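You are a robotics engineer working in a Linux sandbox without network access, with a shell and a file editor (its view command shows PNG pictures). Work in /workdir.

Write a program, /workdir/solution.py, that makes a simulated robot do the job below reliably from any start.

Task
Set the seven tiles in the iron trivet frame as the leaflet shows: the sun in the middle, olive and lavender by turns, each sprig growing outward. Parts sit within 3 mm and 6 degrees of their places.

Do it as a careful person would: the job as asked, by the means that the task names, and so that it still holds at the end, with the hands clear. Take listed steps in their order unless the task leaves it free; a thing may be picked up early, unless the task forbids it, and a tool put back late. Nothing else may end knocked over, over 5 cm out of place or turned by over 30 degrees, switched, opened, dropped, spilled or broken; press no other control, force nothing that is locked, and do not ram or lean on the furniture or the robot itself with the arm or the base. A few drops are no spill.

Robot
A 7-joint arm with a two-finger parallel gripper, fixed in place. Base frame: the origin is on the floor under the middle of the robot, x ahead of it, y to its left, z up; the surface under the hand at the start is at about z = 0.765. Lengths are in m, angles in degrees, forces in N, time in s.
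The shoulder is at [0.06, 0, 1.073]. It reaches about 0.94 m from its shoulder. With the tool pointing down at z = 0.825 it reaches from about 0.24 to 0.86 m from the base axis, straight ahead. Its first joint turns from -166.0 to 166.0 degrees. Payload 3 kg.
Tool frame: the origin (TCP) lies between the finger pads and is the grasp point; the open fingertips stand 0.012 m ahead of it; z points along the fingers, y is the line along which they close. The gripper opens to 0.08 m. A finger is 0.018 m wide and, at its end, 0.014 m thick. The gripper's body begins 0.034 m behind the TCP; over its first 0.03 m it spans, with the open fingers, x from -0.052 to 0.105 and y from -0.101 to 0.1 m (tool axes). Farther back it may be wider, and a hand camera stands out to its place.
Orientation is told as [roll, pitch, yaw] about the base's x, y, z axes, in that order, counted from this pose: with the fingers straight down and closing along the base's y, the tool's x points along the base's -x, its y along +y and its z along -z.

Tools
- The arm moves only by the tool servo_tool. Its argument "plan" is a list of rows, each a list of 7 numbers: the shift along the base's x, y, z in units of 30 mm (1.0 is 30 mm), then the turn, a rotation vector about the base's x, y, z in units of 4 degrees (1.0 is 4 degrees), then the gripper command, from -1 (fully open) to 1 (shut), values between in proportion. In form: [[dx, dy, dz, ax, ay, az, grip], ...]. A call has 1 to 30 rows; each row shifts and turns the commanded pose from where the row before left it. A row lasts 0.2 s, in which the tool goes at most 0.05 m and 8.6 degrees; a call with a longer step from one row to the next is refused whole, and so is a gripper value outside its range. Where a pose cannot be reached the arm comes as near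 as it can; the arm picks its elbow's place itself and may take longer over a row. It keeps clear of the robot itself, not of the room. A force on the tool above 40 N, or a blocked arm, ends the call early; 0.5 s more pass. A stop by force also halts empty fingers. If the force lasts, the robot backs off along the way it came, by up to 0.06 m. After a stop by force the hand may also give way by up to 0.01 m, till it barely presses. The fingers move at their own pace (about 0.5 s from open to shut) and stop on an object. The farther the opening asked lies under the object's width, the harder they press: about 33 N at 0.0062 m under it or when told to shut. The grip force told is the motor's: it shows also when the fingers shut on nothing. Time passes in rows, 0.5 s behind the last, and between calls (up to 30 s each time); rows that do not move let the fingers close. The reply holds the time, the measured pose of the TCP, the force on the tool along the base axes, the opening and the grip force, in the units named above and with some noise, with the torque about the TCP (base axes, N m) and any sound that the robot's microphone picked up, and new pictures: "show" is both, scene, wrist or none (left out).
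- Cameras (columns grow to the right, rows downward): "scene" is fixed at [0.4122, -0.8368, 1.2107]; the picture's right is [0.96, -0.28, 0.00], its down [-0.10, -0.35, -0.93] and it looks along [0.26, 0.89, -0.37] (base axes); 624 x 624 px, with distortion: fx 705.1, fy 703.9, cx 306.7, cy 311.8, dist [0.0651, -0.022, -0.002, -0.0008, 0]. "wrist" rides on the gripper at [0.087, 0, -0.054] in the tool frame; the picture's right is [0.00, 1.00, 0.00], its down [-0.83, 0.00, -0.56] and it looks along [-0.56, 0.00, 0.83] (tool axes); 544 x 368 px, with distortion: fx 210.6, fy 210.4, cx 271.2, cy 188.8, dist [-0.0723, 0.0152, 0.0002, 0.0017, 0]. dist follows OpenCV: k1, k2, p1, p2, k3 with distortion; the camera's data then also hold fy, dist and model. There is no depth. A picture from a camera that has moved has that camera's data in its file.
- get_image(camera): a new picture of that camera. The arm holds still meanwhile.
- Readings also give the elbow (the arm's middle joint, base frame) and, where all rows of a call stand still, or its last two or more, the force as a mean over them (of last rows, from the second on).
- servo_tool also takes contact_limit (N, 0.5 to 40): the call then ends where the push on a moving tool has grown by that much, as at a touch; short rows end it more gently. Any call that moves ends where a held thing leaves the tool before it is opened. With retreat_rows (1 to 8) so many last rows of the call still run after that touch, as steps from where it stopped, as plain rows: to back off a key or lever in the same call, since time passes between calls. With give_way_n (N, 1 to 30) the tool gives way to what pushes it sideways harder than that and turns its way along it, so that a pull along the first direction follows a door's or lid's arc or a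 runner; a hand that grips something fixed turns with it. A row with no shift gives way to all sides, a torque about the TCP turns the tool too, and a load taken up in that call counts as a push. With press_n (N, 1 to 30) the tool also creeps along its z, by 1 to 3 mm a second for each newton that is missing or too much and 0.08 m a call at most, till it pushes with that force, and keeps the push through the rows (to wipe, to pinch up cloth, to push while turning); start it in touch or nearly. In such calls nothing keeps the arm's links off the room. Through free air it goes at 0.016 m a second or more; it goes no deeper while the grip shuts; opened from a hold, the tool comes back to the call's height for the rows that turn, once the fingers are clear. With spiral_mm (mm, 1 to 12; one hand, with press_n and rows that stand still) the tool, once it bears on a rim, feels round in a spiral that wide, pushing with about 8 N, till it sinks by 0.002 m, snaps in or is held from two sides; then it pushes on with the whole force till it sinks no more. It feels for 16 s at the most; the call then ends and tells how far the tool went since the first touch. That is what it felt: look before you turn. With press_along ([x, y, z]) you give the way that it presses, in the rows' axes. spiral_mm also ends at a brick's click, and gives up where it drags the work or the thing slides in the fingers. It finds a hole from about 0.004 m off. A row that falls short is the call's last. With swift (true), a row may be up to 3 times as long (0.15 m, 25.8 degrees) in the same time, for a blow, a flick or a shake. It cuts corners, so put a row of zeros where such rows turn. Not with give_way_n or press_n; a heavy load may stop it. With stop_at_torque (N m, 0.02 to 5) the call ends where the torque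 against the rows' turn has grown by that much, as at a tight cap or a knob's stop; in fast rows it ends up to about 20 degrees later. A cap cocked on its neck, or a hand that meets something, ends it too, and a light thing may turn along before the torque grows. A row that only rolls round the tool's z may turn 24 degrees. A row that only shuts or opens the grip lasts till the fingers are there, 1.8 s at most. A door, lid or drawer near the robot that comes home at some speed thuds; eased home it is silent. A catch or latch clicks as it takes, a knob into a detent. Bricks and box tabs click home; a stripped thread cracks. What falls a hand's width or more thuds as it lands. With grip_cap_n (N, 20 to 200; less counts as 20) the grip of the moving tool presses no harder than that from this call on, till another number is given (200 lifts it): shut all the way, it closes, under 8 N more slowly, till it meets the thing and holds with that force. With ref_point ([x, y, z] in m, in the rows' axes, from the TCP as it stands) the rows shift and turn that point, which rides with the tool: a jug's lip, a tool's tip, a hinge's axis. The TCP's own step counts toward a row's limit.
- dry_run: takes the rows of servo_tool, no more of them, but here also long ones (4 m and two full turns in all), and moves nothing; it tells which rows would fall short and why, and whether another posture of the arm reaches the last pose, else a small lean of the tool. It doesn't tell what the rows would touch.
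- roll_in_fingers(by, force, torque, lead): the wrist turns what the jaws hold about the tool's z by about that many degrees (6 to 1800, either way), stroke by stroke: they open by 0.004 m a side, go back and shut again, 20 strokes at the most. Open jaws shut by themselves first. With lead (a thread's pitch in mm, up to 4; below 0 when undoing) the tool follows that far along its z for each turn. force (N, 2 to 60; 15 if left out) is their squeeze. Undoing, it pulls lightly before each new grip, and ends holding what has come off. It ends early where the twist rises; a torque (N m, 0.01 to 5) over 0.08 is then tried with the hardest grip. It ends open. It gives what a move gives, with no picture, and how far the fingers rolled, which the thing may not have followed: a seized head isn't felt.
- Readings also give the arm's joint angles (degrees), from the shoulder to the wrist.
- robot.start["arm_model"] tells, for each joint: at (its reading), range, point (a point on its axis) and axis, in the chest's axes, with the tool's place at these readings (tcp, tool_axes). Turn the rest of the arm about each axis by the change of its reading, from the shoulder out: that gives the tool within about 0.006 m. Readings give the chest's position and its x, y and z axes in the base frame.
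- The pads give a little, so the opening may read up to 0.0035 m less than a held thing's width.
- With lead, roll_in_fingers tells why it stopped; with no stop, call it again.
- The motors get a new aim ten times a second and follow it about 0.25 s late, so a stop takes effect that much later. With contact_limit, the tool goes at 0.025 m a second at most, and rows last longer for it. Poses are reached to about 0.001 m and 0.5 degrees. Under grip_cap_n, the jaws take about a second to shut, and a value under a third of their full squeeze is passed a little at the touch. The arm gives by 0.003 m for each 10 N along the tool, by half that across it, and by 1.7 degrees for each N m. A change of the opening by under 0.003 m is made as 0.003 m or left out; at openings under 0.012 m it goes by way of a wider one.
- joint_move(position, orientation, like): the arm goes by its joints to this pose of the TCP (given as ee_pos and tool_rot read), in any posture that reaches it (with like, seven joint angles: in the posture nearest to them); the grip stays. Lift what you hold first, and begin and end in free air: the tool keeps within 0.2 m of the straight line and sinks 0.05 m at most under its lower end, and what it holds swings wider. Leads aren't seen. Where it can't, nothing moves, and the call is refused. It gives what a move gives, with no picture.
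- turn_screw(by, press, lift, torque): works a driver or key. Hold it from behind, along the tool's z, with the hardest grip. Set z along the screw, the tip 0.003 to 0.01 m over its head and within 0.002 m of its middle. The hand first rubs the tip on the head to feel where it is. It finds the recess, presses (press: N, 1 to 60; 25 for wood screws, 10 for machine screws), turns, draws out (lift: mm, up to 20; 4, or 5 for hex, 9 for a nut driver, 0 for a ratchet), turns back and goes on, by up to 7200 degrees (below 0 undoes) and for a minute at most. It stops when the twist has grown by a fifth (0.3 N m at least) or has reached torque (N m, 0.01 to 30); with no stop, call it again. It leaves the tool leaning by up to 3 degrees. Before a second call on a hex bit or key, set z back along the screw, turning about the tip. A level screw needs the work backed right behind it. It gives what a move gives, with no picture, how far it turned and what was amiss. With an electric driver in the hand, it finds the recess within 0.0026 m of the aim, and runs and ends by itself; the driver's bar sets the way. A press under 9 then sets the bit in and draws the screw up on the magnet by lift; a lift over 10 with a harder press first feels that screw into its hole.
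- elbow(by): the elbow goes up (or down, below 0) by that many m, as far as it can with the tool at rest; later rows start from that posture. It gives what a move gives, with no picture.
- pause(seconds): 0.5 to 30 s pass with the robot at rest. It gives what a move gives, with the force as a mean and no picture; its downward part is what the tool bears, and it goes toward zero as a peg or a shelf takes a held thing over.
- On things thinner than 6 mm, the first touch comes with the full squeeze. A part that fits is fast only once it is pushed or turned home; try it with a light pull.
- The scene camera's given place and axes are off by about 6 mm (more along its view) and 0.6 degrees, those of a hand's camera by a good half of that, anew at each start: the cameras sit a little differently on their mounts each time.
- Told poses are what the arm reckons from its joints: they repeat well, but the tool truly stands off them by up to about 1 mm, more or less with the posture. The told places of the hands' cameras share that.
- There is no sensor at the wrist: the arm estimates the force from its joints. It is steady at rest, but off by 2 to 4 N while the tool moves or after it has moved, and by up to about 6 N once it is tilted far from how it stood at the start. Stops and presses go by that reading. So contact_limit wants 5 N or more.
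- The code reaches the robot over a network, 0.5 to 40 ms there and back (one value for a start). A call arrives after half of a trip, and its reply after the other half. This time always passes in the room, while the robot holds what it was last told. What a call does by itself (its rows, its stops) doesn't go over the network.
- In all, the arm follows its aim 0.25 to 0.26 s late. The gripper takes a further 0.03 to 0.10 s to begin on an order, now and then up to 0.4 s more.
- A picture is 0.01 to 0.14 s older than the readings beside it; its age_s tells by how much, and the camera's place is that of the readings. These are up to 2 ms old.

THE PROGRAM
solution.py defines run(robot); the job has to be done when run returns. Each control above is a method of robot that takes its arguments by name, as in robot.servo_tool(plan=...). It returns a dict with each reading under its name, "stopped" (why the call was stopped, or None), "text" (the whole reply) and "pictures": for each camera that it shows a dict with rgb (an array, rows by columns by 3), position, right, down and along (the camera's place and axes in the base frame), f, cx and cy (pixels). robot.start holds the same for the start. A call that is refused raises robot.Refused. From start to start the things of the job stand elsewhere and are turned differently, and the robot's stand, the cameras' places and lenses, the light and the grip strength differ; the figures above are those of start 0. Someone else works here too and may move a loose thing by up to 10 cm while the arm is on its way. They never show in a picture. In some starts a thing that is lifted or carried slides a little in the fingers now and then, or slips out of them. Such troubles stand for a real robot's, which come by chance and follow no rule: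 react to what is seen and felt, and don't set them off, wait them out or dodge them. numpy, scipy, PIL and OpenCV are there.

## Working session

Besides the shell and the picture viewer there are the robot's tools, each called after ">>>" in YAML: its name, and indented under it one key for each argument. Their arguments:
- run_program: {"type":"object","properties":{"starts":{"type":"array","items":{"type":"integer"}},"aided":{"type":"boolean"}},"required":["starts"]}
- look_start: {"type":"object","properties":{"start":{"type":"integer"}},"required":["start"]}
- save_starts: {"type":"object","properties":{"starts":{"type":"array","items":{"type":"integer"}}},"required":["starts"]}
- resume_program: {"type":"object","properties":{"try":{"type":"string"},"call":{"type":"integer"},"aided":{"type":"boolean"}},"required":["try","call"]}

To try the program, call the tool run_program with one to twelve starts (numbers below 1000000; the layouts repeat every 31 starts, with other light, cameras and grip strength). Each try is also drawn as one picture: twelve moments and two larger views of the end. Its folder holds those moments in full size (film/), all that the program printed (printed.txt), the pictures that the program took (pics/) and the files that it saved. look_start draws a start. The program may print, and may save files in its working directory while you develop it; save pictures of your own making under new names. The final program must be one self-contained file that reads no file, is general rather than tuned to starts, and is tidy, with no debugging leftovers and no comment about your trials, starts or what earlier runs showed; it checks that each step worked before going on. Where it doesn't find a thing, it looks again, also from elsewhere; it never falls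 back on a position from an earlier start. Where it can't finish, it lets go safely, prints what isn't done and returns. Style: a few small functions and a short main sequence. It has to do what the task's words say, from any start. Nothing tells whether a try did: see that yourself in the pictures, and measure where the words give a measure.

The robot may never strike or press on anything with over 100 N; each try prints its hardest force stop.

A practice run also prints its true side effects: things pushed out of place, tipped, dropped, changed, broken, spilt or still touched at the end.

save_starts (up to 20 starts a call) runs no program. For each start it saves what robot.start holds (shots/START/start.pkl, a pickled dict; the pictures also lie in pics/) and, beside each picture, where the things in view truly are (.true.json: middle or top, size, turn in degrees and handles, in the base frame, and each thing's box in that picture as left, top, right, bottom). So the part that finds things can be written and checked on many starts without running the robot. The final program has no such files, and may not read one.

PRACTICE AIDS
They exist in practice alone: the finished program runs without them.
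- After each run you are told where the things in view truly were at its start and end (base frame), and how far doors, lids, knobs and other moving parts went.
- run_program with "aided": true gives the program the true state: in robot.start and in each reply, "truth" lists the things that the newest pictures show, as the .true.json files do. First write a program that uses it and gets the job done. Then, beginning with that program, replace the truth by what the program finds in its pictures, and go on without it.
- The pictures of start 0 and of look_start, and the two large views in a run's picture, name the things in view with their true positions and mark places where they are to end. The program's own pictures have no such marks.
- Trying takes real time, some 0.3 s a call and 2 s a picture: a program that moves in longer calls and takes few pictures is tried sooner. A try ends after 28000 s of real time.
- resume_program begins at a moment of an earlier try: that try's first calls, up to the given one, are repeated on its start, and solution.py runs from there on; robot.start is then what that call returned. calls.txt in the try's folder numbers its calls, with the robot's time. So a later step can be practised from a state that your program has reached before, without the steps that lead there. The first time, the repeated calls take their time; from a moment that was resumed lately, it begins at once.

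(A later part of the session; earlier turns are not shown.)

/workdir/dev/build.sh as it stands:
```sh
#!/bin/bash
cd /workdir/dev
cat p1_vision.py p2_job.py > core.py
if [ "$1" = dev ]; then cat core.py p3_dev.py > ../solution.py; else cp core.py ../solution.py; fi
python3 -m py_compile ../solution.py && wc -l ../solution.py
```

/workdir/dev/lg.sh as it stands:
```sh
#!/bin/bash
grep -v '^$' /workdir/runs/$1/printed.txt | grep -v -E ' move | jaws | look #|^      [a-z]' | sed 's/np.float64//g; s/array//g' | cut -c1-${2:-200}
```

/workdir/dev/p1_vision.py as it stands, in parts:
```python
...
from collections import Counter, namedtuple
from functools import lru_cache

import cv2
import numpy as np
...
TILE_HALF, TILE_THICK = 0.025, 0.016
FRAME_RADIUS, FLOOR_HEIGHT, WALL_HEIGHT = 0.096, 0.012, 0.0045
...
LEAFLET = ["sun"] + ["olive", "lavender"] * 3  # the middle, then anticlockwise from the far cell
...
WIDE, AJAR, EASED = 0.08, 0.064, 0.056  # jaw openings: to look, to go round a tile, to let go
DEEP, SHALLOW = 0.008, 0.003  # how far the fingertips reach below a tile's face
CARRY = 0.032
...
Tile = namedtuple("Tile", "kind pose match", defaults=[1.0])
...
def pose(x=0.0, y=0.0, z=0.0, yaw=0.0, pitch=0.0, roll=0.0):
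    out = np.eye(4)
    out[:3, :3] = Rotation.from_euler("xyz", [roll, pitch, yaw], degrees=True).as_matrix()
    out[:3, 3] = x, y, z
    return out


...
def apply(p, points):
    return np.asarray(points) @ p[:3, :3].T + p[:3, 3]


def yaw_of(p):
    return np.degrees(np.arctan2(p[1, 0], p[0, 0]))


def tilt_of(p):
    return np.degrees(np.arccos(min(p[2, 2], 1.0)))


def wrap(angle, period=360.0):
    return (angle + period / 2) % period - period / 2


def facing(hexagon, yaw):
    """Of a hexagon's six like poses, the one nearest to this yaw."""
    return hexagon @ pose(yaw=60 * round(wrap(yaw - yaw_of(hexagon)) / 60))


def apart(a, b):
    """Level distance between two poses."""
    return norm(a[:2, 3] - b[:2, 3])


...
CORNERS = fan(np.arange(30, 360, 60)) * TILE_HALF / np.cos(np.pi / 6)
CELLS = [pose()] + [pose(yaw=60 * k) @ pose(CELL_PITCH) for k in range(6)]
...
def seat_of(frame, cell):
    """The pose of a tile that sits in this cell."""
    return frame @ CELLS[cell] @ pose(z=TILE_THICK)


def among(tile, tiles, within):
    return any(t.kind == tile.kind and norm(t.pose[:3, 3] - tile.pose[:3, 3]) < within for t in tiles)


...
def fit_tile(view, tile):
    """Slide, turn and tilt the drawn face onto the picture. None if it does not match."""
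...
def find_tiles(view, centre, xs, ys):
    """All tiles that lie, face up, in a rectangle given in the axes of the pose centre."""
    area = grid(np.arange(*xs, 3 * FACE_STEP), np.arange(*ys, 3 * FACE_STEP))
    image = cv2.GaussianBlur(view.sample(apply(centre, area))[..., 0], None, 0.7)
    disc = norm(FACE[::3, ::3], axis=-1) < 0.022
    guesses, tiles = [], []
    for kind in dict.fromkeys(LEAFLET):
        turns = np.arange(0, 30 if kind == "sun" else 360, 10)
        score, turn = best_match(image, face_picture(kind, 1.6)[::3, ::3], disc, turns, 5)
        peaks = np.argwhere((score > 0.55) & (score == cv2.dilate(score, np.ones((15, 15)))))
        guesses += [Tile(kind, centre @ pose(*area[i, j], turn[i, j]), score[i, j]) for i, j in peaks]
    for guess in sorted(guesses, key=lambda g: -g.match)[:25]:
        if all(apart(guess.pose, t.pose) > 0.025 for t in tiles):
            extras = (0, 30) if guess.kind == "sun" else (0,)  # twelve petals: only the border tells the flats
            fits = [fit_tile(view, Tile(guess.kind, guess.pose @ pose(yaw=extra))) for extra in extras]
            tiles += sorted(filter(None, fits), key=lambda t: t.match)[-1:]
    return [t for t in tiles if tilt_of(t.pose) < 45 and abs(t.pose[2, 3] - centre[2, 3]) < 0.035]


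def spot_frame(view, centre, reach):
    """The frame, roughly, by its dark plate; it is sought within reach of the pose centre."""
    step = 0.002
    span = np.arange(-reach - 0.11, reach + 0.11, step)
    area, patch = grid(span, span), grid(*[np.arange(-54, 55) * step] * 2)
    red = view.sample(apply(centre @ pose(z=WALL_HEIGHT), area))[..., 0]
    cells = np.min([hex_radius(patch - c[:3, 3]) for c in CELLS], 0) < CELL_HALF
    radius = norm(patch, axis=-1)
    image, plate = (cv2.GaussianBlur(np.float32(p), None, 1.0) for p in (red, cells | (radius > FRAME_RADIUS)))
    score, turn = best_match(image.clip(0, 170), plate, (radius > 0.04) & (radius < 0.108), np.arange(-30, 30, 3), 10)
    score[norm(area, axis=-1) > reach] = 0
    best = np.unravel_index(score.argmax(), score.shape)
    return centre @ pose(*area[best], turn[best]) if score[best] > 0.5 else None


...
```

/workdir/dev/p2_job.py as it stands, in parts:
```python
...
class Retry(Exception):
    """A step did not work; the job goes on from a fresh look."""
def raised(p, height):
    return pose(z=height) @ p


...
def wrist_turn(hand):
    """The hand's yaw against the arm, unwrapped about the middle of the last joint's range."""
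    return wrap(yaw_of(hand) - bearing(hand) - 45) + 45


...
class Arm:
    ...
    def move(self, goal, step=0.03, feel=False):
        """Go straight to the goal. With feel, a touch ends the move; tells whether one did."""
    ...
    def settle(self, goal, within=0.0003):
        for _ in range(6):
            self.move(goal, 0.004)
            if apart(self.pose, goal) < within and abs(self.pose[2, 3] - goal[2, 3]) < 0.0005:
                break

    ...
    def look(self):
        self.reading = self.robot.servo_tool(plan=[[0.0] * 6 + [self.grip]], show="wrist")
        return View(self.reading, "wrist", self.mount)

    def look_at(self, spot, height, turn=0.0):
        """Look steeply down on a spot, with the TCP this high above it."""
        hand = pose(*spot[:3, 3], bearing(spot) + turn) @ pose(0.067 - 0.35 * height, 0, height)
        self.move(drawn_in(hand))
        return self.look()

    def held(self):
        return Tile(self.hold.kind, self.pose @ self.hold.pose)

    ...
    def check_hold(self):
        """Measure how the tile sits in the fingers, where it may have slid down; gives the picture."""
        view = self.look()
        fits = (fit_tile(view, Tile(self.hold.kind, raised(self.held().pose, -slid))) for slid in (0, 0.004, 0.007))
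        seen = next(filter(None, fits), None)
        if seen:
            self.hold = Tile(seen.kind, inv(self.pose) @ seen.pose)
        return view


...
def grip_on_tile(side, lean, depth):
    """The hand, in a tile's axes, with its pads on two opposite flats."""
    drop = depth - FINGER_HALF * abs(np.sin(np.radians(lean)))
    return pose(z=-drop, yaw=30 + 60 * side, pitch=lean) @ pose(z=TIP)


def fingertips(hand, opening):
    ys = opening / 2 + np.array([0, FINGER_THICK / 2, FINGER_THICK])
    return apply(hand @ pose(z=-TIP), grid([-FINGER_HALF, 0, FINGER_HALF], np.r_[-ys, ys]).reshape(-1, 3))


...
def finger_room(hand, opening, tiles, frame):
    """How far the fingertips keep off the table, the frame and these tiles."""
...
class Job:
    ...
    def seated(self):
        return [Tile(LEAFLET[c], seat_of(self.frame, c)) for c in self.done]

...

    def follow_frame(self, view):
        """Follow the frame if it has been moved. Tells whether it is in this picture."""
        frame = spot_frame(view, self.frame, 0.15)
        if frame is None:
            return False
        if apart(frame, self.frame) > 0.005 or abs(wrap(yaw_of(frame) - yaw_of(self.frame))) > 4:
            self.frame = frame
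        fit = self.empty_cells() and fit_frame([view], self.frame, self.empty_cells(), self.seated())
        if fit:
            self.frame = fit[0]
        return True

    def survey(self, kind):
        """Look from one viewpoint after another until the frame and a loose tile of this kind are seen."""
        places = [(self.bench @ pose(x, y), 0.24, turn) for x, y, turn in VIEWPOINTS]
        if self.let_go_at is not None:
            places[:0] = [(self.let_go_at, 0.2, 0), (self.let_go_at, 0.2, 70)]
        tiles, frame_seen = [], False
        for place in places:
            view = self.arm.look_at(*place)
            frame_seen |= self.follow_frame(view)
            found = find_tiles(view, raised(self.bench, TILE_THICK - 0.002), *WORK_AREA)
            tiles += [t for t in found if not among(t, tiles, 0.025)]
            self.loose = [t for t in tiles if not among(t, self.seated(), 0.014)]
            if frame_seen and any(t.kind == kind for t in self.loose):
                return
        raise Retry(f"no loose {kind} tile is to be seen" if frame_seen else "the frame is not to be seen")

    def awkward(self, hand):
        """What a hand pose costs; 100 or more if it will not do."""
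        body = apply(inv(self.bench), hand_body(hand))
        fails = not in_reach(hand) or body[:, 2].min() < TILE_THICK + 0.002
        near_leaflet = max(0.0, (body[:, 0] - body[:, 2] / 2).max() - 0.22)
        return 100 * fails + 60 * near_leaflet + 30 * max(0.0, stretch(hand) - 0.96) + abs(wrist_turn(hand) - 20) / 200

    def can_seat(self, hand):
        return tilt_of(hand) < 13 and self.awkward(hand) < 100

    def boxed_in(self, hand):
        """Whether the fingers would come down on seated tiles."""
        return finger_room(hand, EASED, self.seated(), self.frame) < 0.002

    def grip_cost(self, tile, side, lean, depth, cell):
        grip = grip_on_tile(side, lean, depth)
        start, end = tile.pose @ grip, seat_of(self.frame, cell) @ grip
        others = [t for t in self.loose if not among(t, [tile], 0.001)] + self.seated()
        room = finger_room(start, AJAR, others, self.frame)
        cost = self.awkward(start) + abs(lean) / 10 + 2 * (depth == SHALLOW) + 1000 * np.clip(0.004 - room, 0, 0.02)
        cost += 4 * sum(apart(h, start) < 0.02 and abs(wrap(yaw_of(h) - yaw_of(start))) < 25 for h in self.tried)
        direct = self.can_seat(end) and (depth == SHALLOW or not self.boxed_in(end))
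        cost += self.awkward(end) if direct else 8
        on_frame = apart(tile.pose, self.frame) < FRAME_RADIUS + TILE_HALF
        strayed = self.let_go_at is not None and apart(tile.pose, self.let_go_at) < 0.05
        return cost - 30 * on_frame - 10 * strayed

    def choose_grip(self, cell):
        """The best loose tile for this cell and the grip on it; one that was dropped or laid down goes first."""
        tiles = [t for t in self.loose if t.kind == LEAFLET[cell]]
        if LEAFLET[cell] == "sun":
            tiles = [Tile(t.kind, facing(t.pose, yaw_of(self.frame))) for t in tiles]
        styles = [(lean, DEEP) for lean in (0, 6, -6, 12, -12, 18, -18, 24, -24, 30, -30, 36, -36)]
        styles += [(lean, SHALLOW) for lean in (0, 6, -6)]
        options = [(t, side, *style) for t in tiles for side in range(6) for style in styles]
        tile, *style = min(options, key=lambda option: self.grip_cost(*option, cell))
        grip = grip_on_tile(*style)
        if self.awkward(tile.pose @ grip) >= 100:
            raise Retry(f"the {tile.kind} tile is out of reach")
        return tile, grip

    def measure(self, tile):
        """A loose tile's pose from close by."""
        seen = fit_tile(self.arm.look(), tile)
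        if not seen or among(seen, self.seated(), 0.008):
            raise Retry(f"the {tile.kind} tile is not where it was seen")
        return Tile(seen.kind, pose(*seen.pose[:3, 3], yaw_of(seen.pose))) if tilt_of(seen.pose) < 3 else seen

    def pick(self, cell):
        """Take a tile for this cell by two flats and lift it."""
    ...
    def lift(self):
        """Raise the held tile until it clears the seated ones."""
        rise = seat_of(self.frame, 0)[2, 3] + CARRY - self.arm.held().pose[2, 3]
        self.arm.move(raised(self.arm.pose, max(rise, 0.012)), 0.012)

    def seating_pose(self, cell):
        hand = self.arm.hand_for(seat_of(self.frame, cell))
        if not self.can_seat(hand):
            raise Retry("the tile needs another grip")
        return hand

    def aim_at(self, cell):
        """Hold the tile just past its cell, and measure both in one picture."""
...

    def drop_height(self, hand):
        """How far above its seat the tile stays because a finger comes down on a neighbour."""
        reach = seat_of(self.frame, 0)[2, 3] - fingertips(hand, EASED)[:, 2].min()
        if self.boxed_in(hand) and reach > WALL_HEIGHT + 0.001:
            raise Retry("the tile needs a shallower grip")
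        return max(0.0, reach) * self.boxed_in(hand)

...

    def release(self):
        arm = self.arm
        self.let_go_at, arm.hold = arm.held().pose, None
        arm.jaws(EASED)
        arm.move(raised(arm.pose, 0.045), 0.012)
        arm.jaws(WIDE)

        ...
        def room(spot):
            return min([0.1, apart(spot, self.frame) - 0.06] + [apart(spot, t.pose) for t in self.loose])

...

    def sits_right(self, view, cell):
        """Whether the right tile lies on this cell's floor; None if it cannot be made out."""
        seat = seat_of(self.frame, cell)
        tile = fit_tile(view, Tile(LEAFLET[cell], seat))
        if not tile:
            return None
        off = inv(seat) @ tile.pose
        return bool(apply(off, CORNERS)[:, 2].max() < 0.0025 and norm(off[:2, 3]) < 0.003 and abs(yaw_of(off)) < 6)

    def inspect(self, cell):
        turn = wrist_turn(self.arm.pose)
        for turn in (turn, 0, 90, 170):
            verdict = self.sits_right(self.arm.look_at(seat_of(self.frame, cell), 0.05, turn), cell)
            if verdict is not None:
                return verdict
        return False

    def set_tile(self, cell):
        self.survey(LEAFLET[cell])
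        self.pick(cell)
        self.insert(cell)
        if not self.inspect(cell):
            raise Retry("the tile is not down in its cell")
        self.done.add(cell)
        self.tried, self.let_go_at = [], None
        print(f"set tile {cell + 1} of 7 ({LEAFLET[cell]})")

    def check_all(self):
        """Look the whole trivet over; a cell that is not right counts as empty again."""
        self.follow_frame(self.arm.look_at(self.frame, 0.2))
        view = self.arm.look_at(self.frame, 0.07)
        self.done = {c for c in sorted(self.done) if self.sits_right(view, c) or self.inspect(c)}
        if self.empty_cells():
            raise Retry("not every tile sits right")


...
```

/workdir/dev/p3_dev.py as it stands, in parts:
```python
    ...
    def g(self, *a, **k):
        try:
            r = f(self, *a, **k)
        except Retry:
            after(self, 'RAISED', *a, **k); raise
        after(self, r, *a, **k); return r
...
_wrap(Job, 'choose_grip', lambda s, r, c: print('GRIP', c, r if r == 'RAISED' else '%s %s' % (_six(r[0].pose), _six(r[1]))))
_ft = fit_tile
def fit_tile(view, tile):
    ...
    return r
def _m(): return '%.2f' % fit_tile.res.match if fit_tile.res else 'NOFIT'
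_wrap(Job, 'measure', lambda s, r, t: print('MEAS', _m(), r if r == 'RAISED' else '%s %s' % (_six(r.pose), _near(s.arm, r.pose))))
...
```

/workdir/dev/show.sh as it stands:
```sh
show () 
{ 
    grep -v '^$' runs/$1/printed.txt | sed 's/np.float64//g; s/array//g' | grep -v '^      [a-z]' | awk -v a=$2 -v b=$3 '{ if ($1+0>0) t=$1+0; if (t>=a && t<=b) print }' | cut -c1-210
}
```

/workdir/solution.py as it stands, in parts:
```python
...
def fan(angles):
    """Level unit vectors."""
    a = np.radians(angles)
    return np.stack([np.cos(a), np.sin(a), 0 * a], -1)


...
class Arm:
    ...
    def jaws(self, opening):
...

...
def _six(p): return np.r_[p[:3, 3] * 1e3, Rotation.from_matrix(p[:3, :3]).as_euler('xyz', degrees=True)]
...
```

```bash
cd /workdir/dev; cat > ed.py <<'E'
class F:
    def __init__(s,p): s.p=p; s.s=open(p).read()
    def rep(s,a,b):
        assert s.s.count(a)==1,(s.s.count(a),a)
        s.s=s.s.replace(a,b)
    def between(s,a,b,new):
        i=s.s.index(a); j=s.s.index(b,i) if b else len(s.s)
        s.s=s.s[:i]+new+s.s[j:]
    def save(s): open(s.p,'w').write(s.s)
E
python3 - <<'E'
from ed import F
v=F('p1_vision.py')
v.between('    for guess in sorted(guesses, key=lambda g: -g.match)[:25]:','def spot_frame(','''    unclaimed = (g for g in sorted(guesses, key=lambda g: -g.match) if all(apart(g.pose, t.pose) > 0.03 for t in tiles))
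    for guess in islice(unclaimed, 24):
        extras = (0, 30) if guess.kind == "sun" else (0,)  # twelve petals: only the border tells the flats
        fits = [fit_tile(view, Tile(guess.kind, guess.pose @ pose(yaw=extra))) for extra in extras]
        tiles += sorted(filter(None, fits), key=lambda t: t.match)[-1:]
    return [t for t in tiles if tilt_of(t.pose) < 50 and abs(t.pose[2, 3] - centre[2, 3]) < 0.035]


def find_again(view, tile):
    """Fit a tile that lies within a few millimetres and degrees of where it is thought to be, else None."""
    fit = fit_tile(view, tile)
    for seen in [fit] if fit else find_tiles(view, tile.pose, (-0.04, 0.04), (-0.04, 0.04)):
        at = facing(seen.pose, yaw_of(tile.pose)) if tile.kind == "sun" else seen.pose
        if among(seen, [tile], 0.02) and abs(wrap(yaw_of(at) - yaw_of(tile.pose))) < 15:
            return Tile(tile.kind, at, seen.match)
    return None


''')
v.rep("from functools import lru_cache\n","from functools import lru_cache\nfrom itertools import islice\n")
v.rep('''    score[norm(area, axis=-1) > reach] = 0
    best = np.unravel_index(score.argmax(), score.shape)
    return centre @ pose(*area[best], turn[best]) if score[best] > 0.5 else None
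''','''    score[norm(area, axis=-1) > reach] = 0
    best = np.unravel_index(score.argmax(), score.shape)
    return centre @ pose(*area[best], turn[best]) if score[best] > 0.5 else None
''')
v.save()
j=F('p2_job.py')
j.between('        fits = (fit_tile(view, Tile(self.hold.kind','        if seen:','        seen = find_again(view, self.held())\n')
j.rep('''"""Measure how the tile sits in the fingers, where it may have slid down; gives the picture."""''','''"""Measure how the tile sits in the fingers, unless glare hides it; gives the picture."""''')
j.between('    def follow_frame(','    def survey(','''    def follow_frame(self, view):
        """Look closer if the frame seems to have been moved. Tells whether it has been seen."""
        def moved():
            return frame is not None and max(apart(frame @ cell, self.frame @ cell) for cell in CELLS) > 0.005

        frame = spot_frame(view, self.frame, 0.15)
        if moved():
            frame = spot_frame(self.arm.look_at(frame, 0.14), frame, 0.15)
        if moved():
            self.frame = frame
        return frame is not None

''')
j.rep("places[:0] = [(self.let_go_at, 0.2, 0), (self.let_go_at, 0.2, 70)]","places[:0] = [(self.let_go_at, 0.18, turn) for turn in (0, 90, 170, -80)]")
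j.between('    def can_seat(self','    def choose_grip(','''    def can_seat(self, hand):
        return tilt_of(hand) < 13 and self.awkward(hand) < 100

    def drop_height(self, hand):
        """How far above its seat the tile is when a finger comes down on a neighbour; 0 if none does."""
        boxed_in = finger_room(hand, EASED, self.seated(), self.frame) < 0.002
        return boxed_in * max(0.0, seat_of(self.frame, 0)[2, 3] - fingertips(hand, EASED)[:, 2].min())

    def grip_cost(self, tile, side, lean, depth, cell):
        grip = grip_on_tile(side, lean, depth)
        start, end = tile.pose @ grip, seat_of(self.frame, cell) @ grip
        others = [t for t in self.loose if not among(t, [tile], 0.001)] + self.seated()
        tight = np.clip(0.004 - finger_room(start, AJAR, others, self.frame), 0, 0.02)
        again = sum(apart(h, start) < 0.02 and abs(wrap(yaw_of(h) - yaw_of(start))) < 25 for h in self.tried)
        taking = self.awkward(start) + abs(lean) / 10 + 10 * (depth == SHALLOW) + 3000 * tight + 3 * again
        seating = self.awkward(end) + 500 * self.drop_height(end) if self.can_seat(end) else 9
        on_frame = apart(tile.pose, self.frame) < FRAME_RADIUS + TILE_HALF
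        strayed = self.let_go_at is not None and apart(tile.pose, self.let_go_at) < 0.08
        return taking + seating - 60 * on_frame - 15 * strayed

''')
j.rep("        seen = fit_tile(self.arm.look(), tile)\n","        seen = find_again(self.arm.look(), tile)\n")
j.between('    def drop_height(self, hand):\n        """How far above its seat the tile stays','    def release(','''    def over_cell(self, hand):
        """The hand raised until the tile is just above the walls and the fingers above its neighbours."""
        return raised(hand, max(WALL_HEIGHT + 0.002, self.drop_height(hand) + 0.0015))

    def insert(self, cell):
        """Lower the tile to the floor of its cell and let go, or let go over it where a finger has no room."""
        arm = self.arm
        for _ in range(3):
            self.aim_at(cell)
            hand = self.seating_pose(cell)
            arm.move(raised(hand, CARRY))
            if not arm.move(self.over_cell(hand), 0.004, feel=True):
                arm.check_hold()
                hand = self.seating_pose(cell)
                arm.settle(self.over_cell(hand))
                if self.drop_height(hand) > WALL_HEIGHT - 0.001:
                    return self.release()
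                arm.move(raised(hand, -0.003), 0.001, feel=True)
                if arm.pose[2, 3] - hand[2, 3] < self.drop_height(hand) + 0.0015:
                    return self.release()
            self.lift()
        raise Retry("the tile does not go into its cell")

''')
j.between('    def sits_right(','    def check_all(','''    def sits_right(self, view, cell):
        """Whether the right tile lies on this cell's floor, the right way round; None if it is not made out."""
        seat = seat_of(self.frame, cell)
        tile = find_again(view, Tile(LEAFLET[cell], seat))
        if not tile:
            return None
        return bool(apply(inv(seat) @ tile.pose, CORNERS)[:, 2].max() < 0.0025 and apart(seat, tile.pose) < 0.008)

    def inspect(self, cell):
        for turn in (wrist_turn(self.arm.pose), 0, 90, 170):
            verdict = self.sits_right(self.arm.look_at(seat_of(self.frame, cell), 0.05, turn), cell)
            if verdict is not None:
                return verdict
        return False

    def set_tile(self, cell):
        self.survey(LEAFLET[cell])
        fell_in = among(Tile(LEAFLET[cell], seat_of(self.frame, cell)), self.loose, 0.012) and self.inspect(cell)
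        if not fell_in:
            self.pick(cell)
            self.insert(cell)
            if not self.inspect(cell):
                raise Retry("the tile is not down in its cell")
        self.done.add(cell)
        self.tried, self.let_go_at = [], None
        print(f"set tile {cell + 1} of 7 ({LEAFLET[cell]})")

''')
j.save()
d=F('p3_dev.py')
d.between("_ft = fit_tile","def _m()",'''_ft = find_again
def find_again(view, tile):
    r = _ft(view, tile); fit_tile.res = r
    return r
''')
d.save()
E
cat > p4_drop.py <<'E'
_dh = Job.drop_height
_ins = Job.insert
def _insert(self, cell):
    self.drop_height = lambda hand: 0.008
    try: return _ins(self, cell)
    finally: del self.drop_height
Job.insert = _insert
E
./build.sh dev; cat p4_drop.py >> ../solution.py; grep -n "def drop_height" core.py
```

```text
872 ../solution.py
623:    def drop_height(self, hand):
```

>>> run_program:
  starts: [17,25,1,2]
  aided: true

```text
start 17: the program ran to its end; ended at 299 s after 201 calls; force stops 0; side effects: none; picture: runs/011_start17/film.png
truly, at the start (base frame, m): iron trivet frame middle [0.468, 0.48, 0.773], turned -46.0 degrees; sun tile middle [0.598, 0.372, 0.781], turned -36.0 degrees; olive tile middle [0.316, 0.578, 0.781], turned 4.0 degrees; lavender tile middle [0.584, 0.285, 0.781], turned -116.0 degrees; olive tile middle [0.687, 0.38, 0.781], turned 69.0 degrees; lavender tile middle [0.354, 0.676, 0.781], turned -86.0 degrees; olive tile middle [0.701, 0.466, 0.781], turned -21.0 degrees; lavender tile middle [0.455, 0.708, 0.781], turned -151.0 degrees; painted tile tray middle [0.643, 0.376, 0.771], turned -46.0 degrees
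truly, at the end (base frame, m): iron trivet frame middle [0.468, 0.48, 0.773], turned -46.0 degrees; sun tile middle [0.468, 0.48, 0.785], turned -46.0 degrees; olive tile middle [0.508, 0.517, 0.785], turned -46.0 degrees; lavender tile middle [0.455, 0.532, 0.785], turned 13.0 degrees; olive tile middle [0.415, 0.494, 0.785], turned 74.0 degrees; lavender tile middle [0.429, 0.442, 0.785], turned 134.0 degrees; olive tile middle [0.481, 0.426, 0.785], turned -166.0 degrees; lavender tile middle [0.52, 0.465, 0.785], turned -107.0 degrees; painted tile tray middle [0.371, 0.658, 0.771], turned -46.0 degrees; painted tile tray middle [0.643, 0.376, 0.771], turned -46.0 degrees; trivet leaflet middle [0.78, 0.735, 0.898], turned -41.0 degrees
0.1 479.9 843.7] wt -0 err [-0.1  0.2  0.7]  False gap 0.08 [0.1, 1.2, 0.1]  
   296.7 look #51
SITS 4 True 0.98 [-0.3 -0.  -0.2  0.1 -1.6 -0. ] truth lav d=[-0.3  0.1  0.5] dyaw -0.2 tilt 0
SITS 5 True 0.99 [ 0.6  0.4 -0.8  0.3  0.4  0.2] truth oli d=[ 0.3  0.2 -0.1] dyaw 0.1 tilt 0
SITS 6 True 0.99 [-0.4  0.5 -0.4  0.   0.8 -0.5] truth lav d=[-0.1  0.   0.3] dyaw 0.3 tilt 0
   298.6 move [460.2 480.1 944.2] wt -0 err [-0.6  0.  -0.1]  False gap 0.08 [-0.2, 1.6, 0.5]  
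all seven tiles are set

start 25: the program ran to its end; ended at 307 s after 194 calls; force stops 0; side effects: none; picture: runs/011_start25/film.png
truly, at the start (base frame, m): iron trivet frame middle [0.62, -0.042, 0.773], turned -91.0 degrees; sun tile middle [0.636, -0.21, 0.781], turned -81.0 degrees; olive tile middle [0.583, 0.135, 0.781], turned -41.0 degrees; lavender tile middle [0.564, -0.262, 0.781], turned -161.0 degrees; olive tile middle [0.704, -0.268, 0.781], turned 24.0 degrees; lavender tile middle [0.679, 0.178, 0.781], turned -131.0 degrees; olive tile middle [0.776, -0.216, 0.781], turned -66.0 degrees; lavender tile middle [0.773, 0.129, 0.781], turned 164.0 degrees
truly, at the end (base frame, m): iron trivet frame middle [0.62, -0.042, 0.773], turned -91.0 degrees; sun tile middle [0.62, -0.042, 0.785], turned -91.0 degrees; olive tile middle [0.675, -0.042, 0.785], turned -91.0 degrees; lavender tile middle [0.648, 0.005, 0.785], turned -30.0 degrees; olive tile middle [0.594, 0.005, 0.785], turned 29.0 degrees; lavender tile middle [0.566, -0.041, 0.785], turned 90.0 degrees; olive tile middle [0.591, -0.089, 0.785], turned 148.0 degrees; lavender tile middle [0.646, -0.09, 0.785], turned -149.0 degrees; painted tile tray middle [0.67, -0.239, 0.771], turned -91.0 degrees; painted tile tray middle [0.678, 0.153, 0.771], turned -91.0 degrees; trivet leaflet middle [1.012, -0.079, 0.898], turned -93.0 degrees
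S 3 True 0.99 [-0.6  0.8 -1.  -0.2  0.1  0.5] truth oli d=[-0.5  0.  -0.6] dyaw -0.3 tilt 0
SITS 4 True 0.98 [ 0.2  0.5 -0.5 -0.3 -2.4  0.8] truth lav d=[-1.1  0.1 -0.1] dyaw -1.1 tilt 0
SITS 5 True 0.99 [ 0.8 -0.2 -1.2  0.3  0.2 -1. ] truth oli d=[-0.8  0.  -0.8] dyaw -0.9 tilt 0
SITS 6 True 0.98 [ 0.1 -0.7 -0.6  0.   0.7  2.1] truth lav d=[-1.3 -0.6 -0.2] dyaw -0.7 tilt 0
   307.4 move [661.9 -45.5 947.9] wt -0 err [ 0.3 -0.3  0.4]  False gap 0.0802 [3.5, 0.1, -2.5]  
all seven tiles are set

start 1: the program ran to its end; ended at 330 s after 212 calls; force stops 0; side effects: none; picture: runs/011_start1/film.png
truly, at the start (base frame, m): iron trivet frame middle [0.503, 0.444, 0.773], turned -46.0 degrees; sun tile middle [0.633, 0.336, 0.781], turned -36.0 degrees; olive tile middle [0.335, 0.546, 0.781], turned 88.0 degrees; lavender tile middle [0.62, 0.25, 0.781], turned -116.0 degrees; olive tile middle [0.723, 0.344, 0.781], turned 69.0 degrees; lavender tile middle [0.389, 0.641, 0.781], turned -86.0 degrees; olive tile middle [0.737, 0.431, 0.781], turned -21.0 degrees; lavender tile middle [0.49, 0.673, 0.781], turned -151.0 degrees
truly, at the end (base frame, m): iron trivet frame middle [0.503, 0.444, 0.773], turned -46.0 degrees; sun tile middle [0.503, 0.444, 0.785], turned -46.0 degrees; olive tile middle [0.543, 0.482, 0.785], turned -46.0 degrees; lavender tile middle [0.49, 0.497, 0.785], turned 13.0 degrees; olive tile middle [0.452, 0.46, 0.785], turned 74.0 degrees; lavender tile middle [0.464, 0.407, 0.785], turned 134.0 degrees; olive tile middle [0.517, 0.391, 0.785], turned -166.0 degrees; lavender tile middle [0.556, 0.429, 0.785], turned -107.0 degrees; painted tile tray middle [0.406, 0.623, 0.771], turned -46.0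 degrees; painted tile tray middle [0.678, 0.34, 0.771], turned -46.0 degrees; trivet leaflet middle [0.807, 0.684, 0.898], turned -36.0 degrees
TS 3 True 0.99 [-0.1 -0.4 -0.6 -0.4  0.3 -0. ] truth oli d=[-2.  -0.7 -0.8] dyaw -0.2 tilt 0
SITS 4 True 0.96 [ 0.1 -0.4 -0.  -0.  -2.5 -0.2] truth lav d=[-1.7 -0.7 -0.2] dyaw -0.4 tilt 0
SITS 5 True 0.99 [ 1.   0.4 -0.7  0.6  0.3  0.1] truth oli d=[-1.3 -1.  -0.9] dyaw -0.1 tilt 0
SITS 6 True 0.96 [ 0.3 -0.5 -0.1  0.   0.5 -0.2] truth lav d=[-1.5 -0.9 -0.3] dyaw 0.5 tilt 0
   330.1 move [532.2 474.1 946.7] wt -0 err [-0.6  0.2 -0.5]  False gap 0.0799 [0.9, 0.4, -0.4]  
all seven tiles are set

start 2: the program ran to its end; ended at 299 s after 205 calls; force stops 0; side effects: none; picture: runs/011_start2/film.png
truly, at the start (base frame, m): iron trivet frame middle [0.62, -0.042, 0.773], turned -91.0 degrees; sun tile middle [0.636, -0.211, 0.781], turned -81.0 degrees; olive tile middle [0.583, 0.135, 0.781], turned -41.0 degrees; lavender tile middle [0.564, -0.262, 0.781], turned -161.0 degrees; olive tile middle [0.704, -0.268, 0.781], turned 24.0 degrees; lavender tile middle [0.679, 0.178, 0.781], turned -131.0 degrees; olive tile middle [0.775, -0.217, 0.781], turned -66.0 degrees; lavender tile middle [0.764, 0.14, 0.781], turned 76.0 degrees; painted tile tray middle [0.678, 0.153, 0.771], turned -91.0 degrees
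truly, at the end (base frame, m): iron trivet frame middle [0.62, -0.042, 0.773], turned -91.0 degrees; sun tile middle [0.619, -0.042, 0.785], turned -91.0 degrees; olive tile middle [0.592, -0.09, 0.785], turned 149.0 degrees; lavender tile middle [0.649, 0.004, 0.785], turned -32.0 degrees; olive tile middle [0.594, 0.005, 0.785], turned 29.0 degrees; lavender tile middle [0.646, -0.09, 0.785], turned -153.0 degrees; olive tile middle [0.675, -0.044, 0.785], turned -91.0 degrees; lavender tile middle [0.566, -0.041, 0.785], turned 88.0 degrees; painted tile tray middle [0.67, -0.239, 0.771], turned -91.0 degrees; painted tile tray middle [0.678, 0.153, 0.771], turned -91.0 degrees; trivet leaflet middle [1.001, -0.063, 0.898], turned -96.0 degrees
.5 tilt 0
SITS 3 True 0.99 [-0.3 -2.6 -0.8 -0.2  0.3 -1. ] truth oli d=[0.4 1.  0.1] dyaw 0.3 tilt 0
SITS 4 True 0.98 [-2.  -1.4 -0.2 -0.5 -2.2 -1.1] truth lav d=[ 0.9 -0.   0.7] dyaw 1.2 tilt 0
SITS 5 True 0.99 [-0.6  0.4 -0.9  0.3  0.4 -0.6] truth oli d=[1.2 0.9 0. ] dyaw 0.7 tilt 0
SITS 6 True 0.98 [-0.4  0.9 -0.3  0.3  0.7 -2.7] truth lav d=[1.6 1.6 0.6] dyaw 0.7 tilt 0
   299.4 move [662.3 -45.1 947.9] wt 0 err [ 0.2 -0.7  0.4]  False gap 0.0796 [-1.2, 1.2, -2.1]  
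all seven tiles are set
```

```bash
cd /workdir; for s in 17 25 1 2; do echo == $s; dev/lg.sh 011_start$s 120 | grep -E 'PREP|setback|NOFIT|RAISED|letting|AIM|GRIP 6'; done; source dev/show.sh; show 011_start2 262 292
```

```text
== 17
PREP None [467.8 479.6 777.7   0.    0.   43.8] [ 0.1  2.3  1.1 -0.5  0.4 -0.2]
AIM 0 None [467.8 479.8 777.7   0.    0.   43.9]
AIM 1 None [468.1 479.7 777.7   0.    0.   43.9]
AIM 2 None [467.4 479.5 777.7   0.    0.   43.4]
AIM 3 None [467.8 479.7 777.7   0.    0.   44. ]
AIM 4 None [467.6 479.7 777.7   0.    0.   44. ]
AIM 5 None [467.9 479.6 777.7   0.    0.   43.8]
GRIP 6 [455.  710.2 786.7   1.8  -0.2 -62.2] [ -0.   -2.5   5.6   0.  -12.   90. ]
AIM 6 None [467.7 479.6 777.7   0.    0.   43.9]
SITS 4 None NOFIT None
== 25
PREP None [619.2 -42.4 777.4   0.    0.   -1.8] [-0.8 -1.8 -5.  -0.3  0.2  0.2]
AIM 0 None [619.1 -42.3 777.4   0.    0.   -2.1]
AIM 1 None [619.3 -42.  777.4   0.    0.   -1.4]
AIM 2 None [618.7 -42.4 777.4   0.    0.   -1.7]
setback: the tile slipped from the fingers
AIM 3 None [618.8 -42.7 777.4   0.    0.   -1.8]
AIM 4 None [619.1 -42.9 777.4   0.    0.   -1.9]
AIM 5 None [619.6 -42.3 777.4   0.    0.   -1.6]
GRIP 6 [ 773.4  126.9  788.5    1.3   -0.9 -107.6] [ 0.  0.  4.  0.  0. 90.]
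AIM 6 None [619.6 -42.1 777.4   0.    0.   -1.9]
== 1
PREP None [502.2 443.8 776.8   0.    0.   43.8] [ 0.5  2.9 -2.3  0.  -0.1 -0.3]
AIM 0 None [502.1 443.6 776.8   0.    0.   43.7]
AIM 1 None [501.9 444.1 776.8   0.    0.   43.7]
AIM 2 RAISED [501.9 444.1 776.8   0.    0.   43.7]
setback: the tile slipped from the fingers
AIM 2 None [502.  443.6 776.8   0.    0.   43.7]
MEAS NOFIT RAISED
setback: the olive tile is not where it was seen
AIM 3 None [501.9 443.5 776.8   0.    0.   43.5]
AIM 4 None [502.2 443.4 776.8   0.    0.   43.6]
AIM 5 None [502.5 443.9 776.8   0.    0.   43.9]
GRIP 6 [489.5 672.8 788.1   0.8  -0.9 -61.9] [-0.  -1.3  4.9  0.  -6.  90. ]
AIM 6 None [502.1 443.8 776.8   0.    0.   43.8]
== 2
PREP None [620.7 -41.2 777.9   0.    0.   -0.5] [-3.4  2.1 -0.3 -0.   0.4 -0.7]
AIM 0 None [620.7 -41.4 777.9   0.    0.   -0.3]
AIM 1 None [620.8 -41.9 777.9   0.    0.   -0.6]
AIM 2 None [621.1 -41.6 777.9   0.    0.   -0.8]
AIM 3 None [621.8 -41.1 777.9   0.    0.   -0.2]
AIM 4 None [620.8 -40.6 777.9   0.    0.   -0.5]
AIM 5 None [620.2 -41.1 777.9   0.    0.   -0.4]
GRIP 6 [678.6 183.8 784.    1.7   0.3 -40.2] [ 0.  0.  4.  0.  0. 90.]
AIM 6 None [619.5 -42.1 777.9   0.    0.    0.3]
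   263.8 move [678.5 183.7 843. ] wt 33 err [-0.2  0.1  0.3]  False gap 0.0796 [-3.1, -0.4, 1.1]  
   264.5 look #44
MEAS 0.98 [679.  179.5 788.8   0.    0.  -40.4] truth lav d=[ 0.   1.5 -0.2] dyaw 0.6 tilt 0
   265.4 jaws 0.064 0.0636 0.0
   266.5 move [679.  179.5 812.8] wt 33 err [-0.5 -0.3 -0.3]  False gap 0.0636 [-1.4, 1.8, 0.4]  
   268.2 move [679.  179.5 792.8] wt 33 err [-0.  -0.2  0.2] feel False gap 0.0636 [-1.8, 3.1, 1.1]  
   269.0 look #45
MEAS 0.97 [678.9 179.7 789.4   0.    0.  -40.5] truth lav d=[-0.1  1.7  0.4] dyaw 0.5 tilt 0
   270.1 move [678.9 179.7 793.4] wt 33 err [ 0.  -0.4 -0.4]  False gap 0.0636 [-1.8, 3.1, 1.1]  
   271.5 jaws 0.0 0.0496 20.7
   273.0 move [679.5 179.8 829.9] wt 33 err [0.5 0.7 0.4]  False gap 0.0496 [-0.3, 0.4, -3.5]  
   275.5 move [690.6 -63.8 829.9] wt 35 err [0.4 0.3 0.3]  False gap 0.0496 [-0.9, 1.3, -2.0]  
   276.2 look #46
HOLD [ -0.3   0.8  -3.9   0.4  -0.1 -89.8] 0.97 truth lav d=[1.4 2.1 0.1] dyaw 0.9 tilt 0
AIM 6 None [619.5 -42.1 777.9   0.    0.    0.3]
   277.6 move [647.7 -89.7 829.8] wt 39 err [-0.5  0.2  0. ]  False gap 0.0496 [0.3, 3.3, -1.1]  
   279.5 move [647.7 -89.7 807.3] wt 39 err [ 0.  -0.3  0.1] feel False gap 0.0496 [-1.0, 1.7, -1.3]  
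   280.2 look #47
HOLD [  0.1   0.7  -4.1   0.5  -0.2 -89.9] 0.97 truth lav d=[ 1.4  1.6 -0.6] dyaw 0.3 tilt 0
   281.3 move [647.3 -89.8 807.5] wt 39 err [ 0.4 -0.2 -0.1]  False gap 0.0496 [-1.2, 1.7, -1.3]  
   282.2 move [647.3 -89.8 807.5] wt 39 err [-0.4  0.4 -0.4]  False gap 0.0496 [0.0, 1.5, -1.3]  
   283.1 move [647.3 -89.8 807.5] wt 39 err [-0.5  0.4  0.5]  False gap 0.0496 [0.0, 1.5, -1.0]  
   284.1 move [647.3 -89.8 807.5] wt 39 err [ 0.4 -0.3  0.3]  False gap 0.0496 [-0.2, 2.4, -0.9]  
   285.0 move [647.3 -89.8 807.5] wt 39 err [ 0.4 -0.3  0.4]  False gap 0.0496 [-0.2, 2.4, -0.9]  
   285.9 move [647.3 -89.8 807.5] wt 39 err [ 0.2 -0.  -0. ]  False gap 0.0496 [-1.0, -0.1, -0.4]  
   287.1 jaws 0.056 0.0554 0.1
   288.6 move [647.5 -89.9 852.5] wt 39 err [-0.5  0.5 -0.8]  False gap 0.0554 [-2.6, 1.8, -2.4]  
   289.6 jaws 0.08 0.0796 0.1
   290.7 move [689.8 -64.2 843.9] wt 36 err [ 0.1 -0.3 -0.4]  False gap 0.0796 [-1.1, 1.9, -0.1]  
   291.4 look #48
SITS 6 True 0.98 [-0.5  0.  -0.7  0.7 -0.5 -2.9] truth lav d=[0.8 1.2 0.2] dyaw 0.4 tilt 0
set tile 7 of 7 (lavender)
```

```bash
cd /workdir/dev; cat > p4_fault.py <<'E'
_rng = None
_count = Counter()
_mv0 = Arm.move
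def _fmove(self, goal, step=0.03, feel=False):
    global _rng
    if _rng is None: _rng = np.random.default_rng(int(abs(self.reading['ee_pos'][0]) * 1e4) + SEED)
    job = _J[0]
    d = apart(goal, self.aim)
    if self.hold and d > 0.04 and _count[len(job.done)] < 2 and _rng.random() < 0.35:
        _count[len(job.done)] += 1
        f = 1 - _rng.random() * min(1, 0.15 / d)
        mid = self.aim.copy(); mid[:3, 3] += f * (goal[:3, 3] - self.aim[:3, 3])
        mid[:3, :3] = goal[:3, :3] if f > 0.5 else self.aim[:3, :3]
        _mv0(self, mid)
        print('FAULT drop at', _six(inv(job.frame) @ self.held().pose))
        self.hold = None
        self.jaws(0.056); self.jaws(0.0)
        raise Retry('injected slip')
    return _mv0(self, goal, step, feel)
Arm.move = _fmove
_J = []
_init = Job.__init__
def _i(self, robot): _init(self, robot); _J[:] = [self]
Job.__init__ = _i
_rel = Job.release
def _release(self):
    if apart(self.arm.held().pose, self.frame) < 0.1 and _count['r', len(self.done)] < 1 and (_rng.random() < 0.3 or len(self.done) == 6):
        _count['r', len(self.done)] += 1
        r, a, y = _rng.uniform(0.0015, 0.0045), _rng.uniform(0, 360), _rng.normal(0, 3)
        h = self.arm.pose.copy(); h[2, 3] += self.frame[2, 3] + 0.016 + 0.010 - self.arm.held().pose[2, 3]
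        _mv0(self.arm, h); _mv0(self.arm, pose(*r * fan(a)) @ h @ pose(yaw=y))
        print('FAULT misplace', _six(inv(seat_of(self.frame, len(self.done))) @ self.arm.held().pose))
    return _rel(self)
Job.release = _release
SEED = 0
E
./build.sh dev; cat p4_fault.py >> ../solution.py
```

```text
872 ../solution.py
```

>>> run_program:
  starts: [3,4,5,6]
  aided: true

```text
start 3: the program ran to its end; ended at 519 s after 321 calls; force stops 1, the hardest at 40 N; side effects: none; picture: runs/012_start3/film.png
truly, at the start (base frame, m): iron trivet frame middle [0.62, 0.108, 0.773], turned -91.0 degrees; sun tile middle [0.636, -0.061, 0.781], turned -81.0 degrees; olive tile middle [0.615, 0.313, 0.781], turned 63.0 degrees; lavender tile middle [0.564, -0.112, 0.781], turned -161.0 degrees; olive tile middle [0.704, -0.118, 0.781], turned 24.0 degrees; lavender tile middle [0.714, 0.347, 0.781], turned 172.0 degrees; olive tile middle [0.785, -0.078, 0.781], turned -103.0 degrees; lavender tile middle [0.798, 0.294, 0.781], turned 163.0 degrees; painted tile tray middle [0.704, 0.318, 0.771], turned -92.0 degrees
truly, at the end (base frame, m): iron trivet frame middle [0.62, 0.108, 0.773], turned -91.0 degrees; sun tile middle [0.62, 0.108, 0.785], turned -91.0 degrees; olive tile middle [0.592, 0.062, 0.785], turned 149.0 degrees; lavender tile middle [0.646, 0.06, 0.785], turned -154.0 degrees; olive tile middle [0.594, 0.155, 0.785], turned 28.0 degrees; lavender tile middle [0.648, 0.154, 0.785], turned -32.0 degrees; olive tile middle [0.675, 0.106, 0.785], turned -91.0 degrees; lavender tile middle [0.565, 0.108, 0.785], turned 89.0 degrees; painted tile tray middle [0.67, -0.089, 0.771], turned -91.0 degrees; painted tile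 tray middle [0.704, 0.319, 0.771], turned -92.0 degrees; trivet leaflet middle [1.017, 0.073, 0.898], turned -95.0 degrees
ITS 3 True 0.99 [-0.6 -0.3 -0.6  0.   0.3 -1. ] truth oli d=[-0.2 -0.2 -0.2] dyaw -0.2 tilt 0
SITS 4 True 0.98 [ 0.1  0.6 -0.1 -0.1 -1.6  0.2] truth lav d=[-0.  -0.   0.3] dyaw 0.1 tilt 0
SITS 5 True 0.99 [-0.1 -0.1 -0.7  0.4  0.1 -0.2] truth oli d=[-0.6 -1.  -0.3] dyaw -0.3 tilt 0
SITS 6 True 0.98 [ 0.4 -0.4 -0.3  0.2  0.8 -2.5] truth lav d=[-0.3 -0.9  0.1] dyaw 0.4 tilt 0
   518.8 move [661.6 114.8 947.2] wt -0 err [-0.2 -0.3  0.8]  False gap 0.08 [-1.2, -0.7, -1.2]  
all seven tiles are set

start 4: the program ran to its end; ended at 689 s after 445 calls; force stops 0; side effects: none; picture: runs/012_start4/film.png
truly, at the start (base frame, m): iron trivet frame middle [0.503, 0.444, 0.773], turned -46.0 degrees; sun tile middle [0.633, 0.336, 0.781], turned -36.0 degrees; olive tile middle [0.352, 0.543, 0.781], turned 4.0 degrees; lavender tile middle [0.62, 0.249, 0.781], turned -116.0 degrees; olive tile middle [0.723, 0.344, 0.781], turned 69.0 degrees; lavender tile middle [0.389, 0.641, 0.781], turned -86.0 degrees; olive tile middle [0.737, 0.431, 0.781], turned -21.0 degrees; lavender tile middle [0.49, 0.673, 0.781], turned -151.0 degrees; painted tile tray middle [0.407, 0.623, 0.771], turned -46.0 degrees; painted tile tray middle [0.678, 0.34, 0.771], turned -46.0 degrees
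truly, at the end (base frame, m): iron trivet frame middle [0.503, 0.444, 0.773], turned -46.0 degrees; sun tile middle [0.504, 0.444, 0.785], turned -46.0 degrees; olive tile middle [0.543, 0.481, 0.785], turned -46.0 degrees; lavender tile middle [0.49, 0.497, 0.785], turned 14.0 degrees; olive tile middle [0.452, 0.459, 0.785], turned 74.0 degrees; lavender tile middle [0.464, 0.407, 0.785], turned 134.0 degrees; olive tile middle [0.516, 0.392, 0.785], turned -166.0 degrees; lavender tile middle [0.556, 0.429, 0.785], turned -105.0 degrees; painted tile tray middle [0.407, 0.623, 0.771], turned -46.0 degrees; painted tile tray middle [0.678, 0.34, 0.771], turned -46.0 degrees; trivet leaflet middle [0.748, 0.671, 0.898], turned -46.0 degrees
t 0
SITS 3 True 0.99 [-0.1 -1.3 -0.5 -0.2  0.3 -0.5] truth oli d=[-1.5 -0.6 -0.3] dyaw 0.3 tilt 0
SITS 4 True 0.98 [-0.6 -1.2  0.  -0.2 -2.6  0.2] truth lav d=[-0.4 -1.2  0.2] dyaw 1.0 tilt 0
SITS 5 True 0.99 [-1.4  0.2 -0.8  0.3  0.3  0.1] truth oli d=[ 0.5 -0.3 -0.6] dyaw 1.0 tilt 0
SITS 6 True 0.99 [-0.5  1.  -0.2  0.1  0.8  1.2] truth lav d=[-0.9  0.8  0. ] dyaw 1.0 tilt 0
   689.2 move [532.6 473.1 946.9] wt 0 err [ 0.2 -0.1  0.1]  False gap 0.08 [0.5, 0.5, -2.7]  
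all seven tiles are set

start 5: the program ran to its end; ended at 707 s after 435 calls; force stops 0; side effects: none; picture: runs/012_start5/film.png
truly, at the start (base frame, m): iron trivet frame middle [0.615, 0.005, 0.773], turned -93.0 degrees; sun tile middle [0.636, -0.161, 0.781], turned -81.0 degrees; olive tile middle [0.583, 0.185, 0.781], turned -41.0 degrees; lavender tile middle [0.564, -0.212, 0.781], turned -161.0 degrees; olive tile middle [0.704, -0.218, 0.781], turned 24.0 degrees; lavender tile middle [0.679, 0.228, 0.781], turned -131.0 degrees; olive tile middle [0.775, -0.167, 0.781], turned -66.0 degrees; lavender tile middle [0.773, 0.179, 0.781], turned 164.0 degrees; painted tile tray middle [0.678, 0.203, 0.771], turned -91.0 degrees; flower bunch middle [0.769, 0.525, 1.019], turned 180.0 degrees
truly, at the end (base frame, m): iron trivet frame middle [0.615, 0.005, 0.773], turned -93.0 degrees; sun tile middle [0.615, 0.005, 0.785], turned -92.0 degrees; olive tile middle [0.586, -0.04, 0.785], turned 147.0 degrees; lavender tile middle [0.644, 0.051, 0.785], turned -34.0 degrees; olive tile middle [0.591, 0.053, 0.785], turned 27.0 degrees; lavender tile middle [0.561, 0.008, 0.785], turned 87.0 degrees; olive tile middle [0.67, 0.002, 0.785], turned -92.0 degrees; lavender tile middle [0.64, -0.043, 0.785], turned -152.0 degrees; painted tile tray middle [0.67, -0.189, 0.771], turned -91.0 degrees; painted tile tray middle [0.678, 0.203, 0.771], turned -91.0 degrees; trivet leaflet middle [0.989, 0.013, 0.898], turned -100.0 degrees

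SITS 3 True 0.99 [-0.4 -0.3 -0.7 -0.3  0.1 -0. ] truth oli d=[-0.4  0.8 -0.5] dyaw 0.3 tilt 0
SITS 4 True 0.97 [-0.2 -0.2 -0.2 -0.2 -2.5 -0.3] truth lav d=[-0.   0.3 -0. ] dyaw 0.1 tilt 0
SITS 5 True 0.99 [-0.2 -0.4 -0.9  0.5  0.4  0.3] truth oli d=[-0.4  0.2 -0.7] dyaw 0.6 tilt 0
SITS 6 True 0.98 [-0.2  0.1 -0.3  0.2  0.7  0.5] truth lav d=[ 0.3  0.5 -0.1] dyaw -0.2 tilt 0
   706.9 move [658.3   5.7 947.7] wt -0 err [-0.2 -0.3  0.2]  False gap 0.08 [-0.8, -0.4, 0.2]  
all seven tiles are set

start 6: the program ran to its end; ended at 1196 s after 499 calls; force stops 0; side effects: none; picture: runs/012_start6/film.png
truly, at the start (base frame, m): iron trivet frame middle [0.62, 0.058, 0.773], turned -91.0 degrees; sun tile middle [0.62, -0.104, 0.781], turned -80.0 degrees; olive tile middle [0.583, 0.235, 0.781], turned -41.0 degrees; lavender tile middle [0.55, -0.156, 0.781], turned -160.0 degrees; olive tile middle [0.69, -0.16, 0.781], turned 25.0 degrees; lavender tile middle [0.679, 0.278, 0.781], turned -131.0 degrees; olive tile middle [0.76, -0.107, 0.781], turned -65.0 degrees; lavender tile middle [0.773, 0.229, 0.781], turned 164.0 degrees
truly, at the end (base frame, m): iron trivet frame middle [0.62, 0.058, 0.773], turned -91.0 degrees; sun tile middle [0.62, 0.058, 0.785], turned -93.0 degrees; olive tile middle [0.729, 0.074, 0.783], turned -78.0 degrees; lavender tile middle [0.648, 0.105, 0.785], turned -32.0 degrees; olive tile middle [0.594, 0.106, 0.785], turned 27.0 degrees; lavender tile middle [0.565, 0.06, 0.785], turned 89.0 degrees; olive tile middle [0.675, 0.057, 0.785], turned -91.0 degrees; lavender tile middle [0.773, 0.229, 0.781], turned 164.0 degrees; painted tile tray middle [0.655, -0.132, 0.771], turned -90.0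 degrees
0.1, 1.0, 0.0]  
  1191.9 look #171
FOLLOW False [620.3  57.6 777.2   0.    0.   -1.5]
SURVEY olive RAISED [620.3  57.6 777.2   0.    0.   -1.5] 
      lavender [ 773.2  227.3  789.3    0.2   -0.7 -106.6] 0.96 truth lav d=[ 0.2 -1.7  0.3] dyaw -0.6 tilt 0
setback: no loose olive tile is to be seen
  1191.9 jaws 0.08 0.0802 0.1
  1196.3 move [ 440.3 -105.4 1017.1] wt 41 err [0. 0. 0.]  False gap 0.0802 [-0.3, 1.1, -0.2]  
  1196.3 jaws 0.08 0.0802 0.1
not done: tile 6 (olive), tile 7 (lavender)
```

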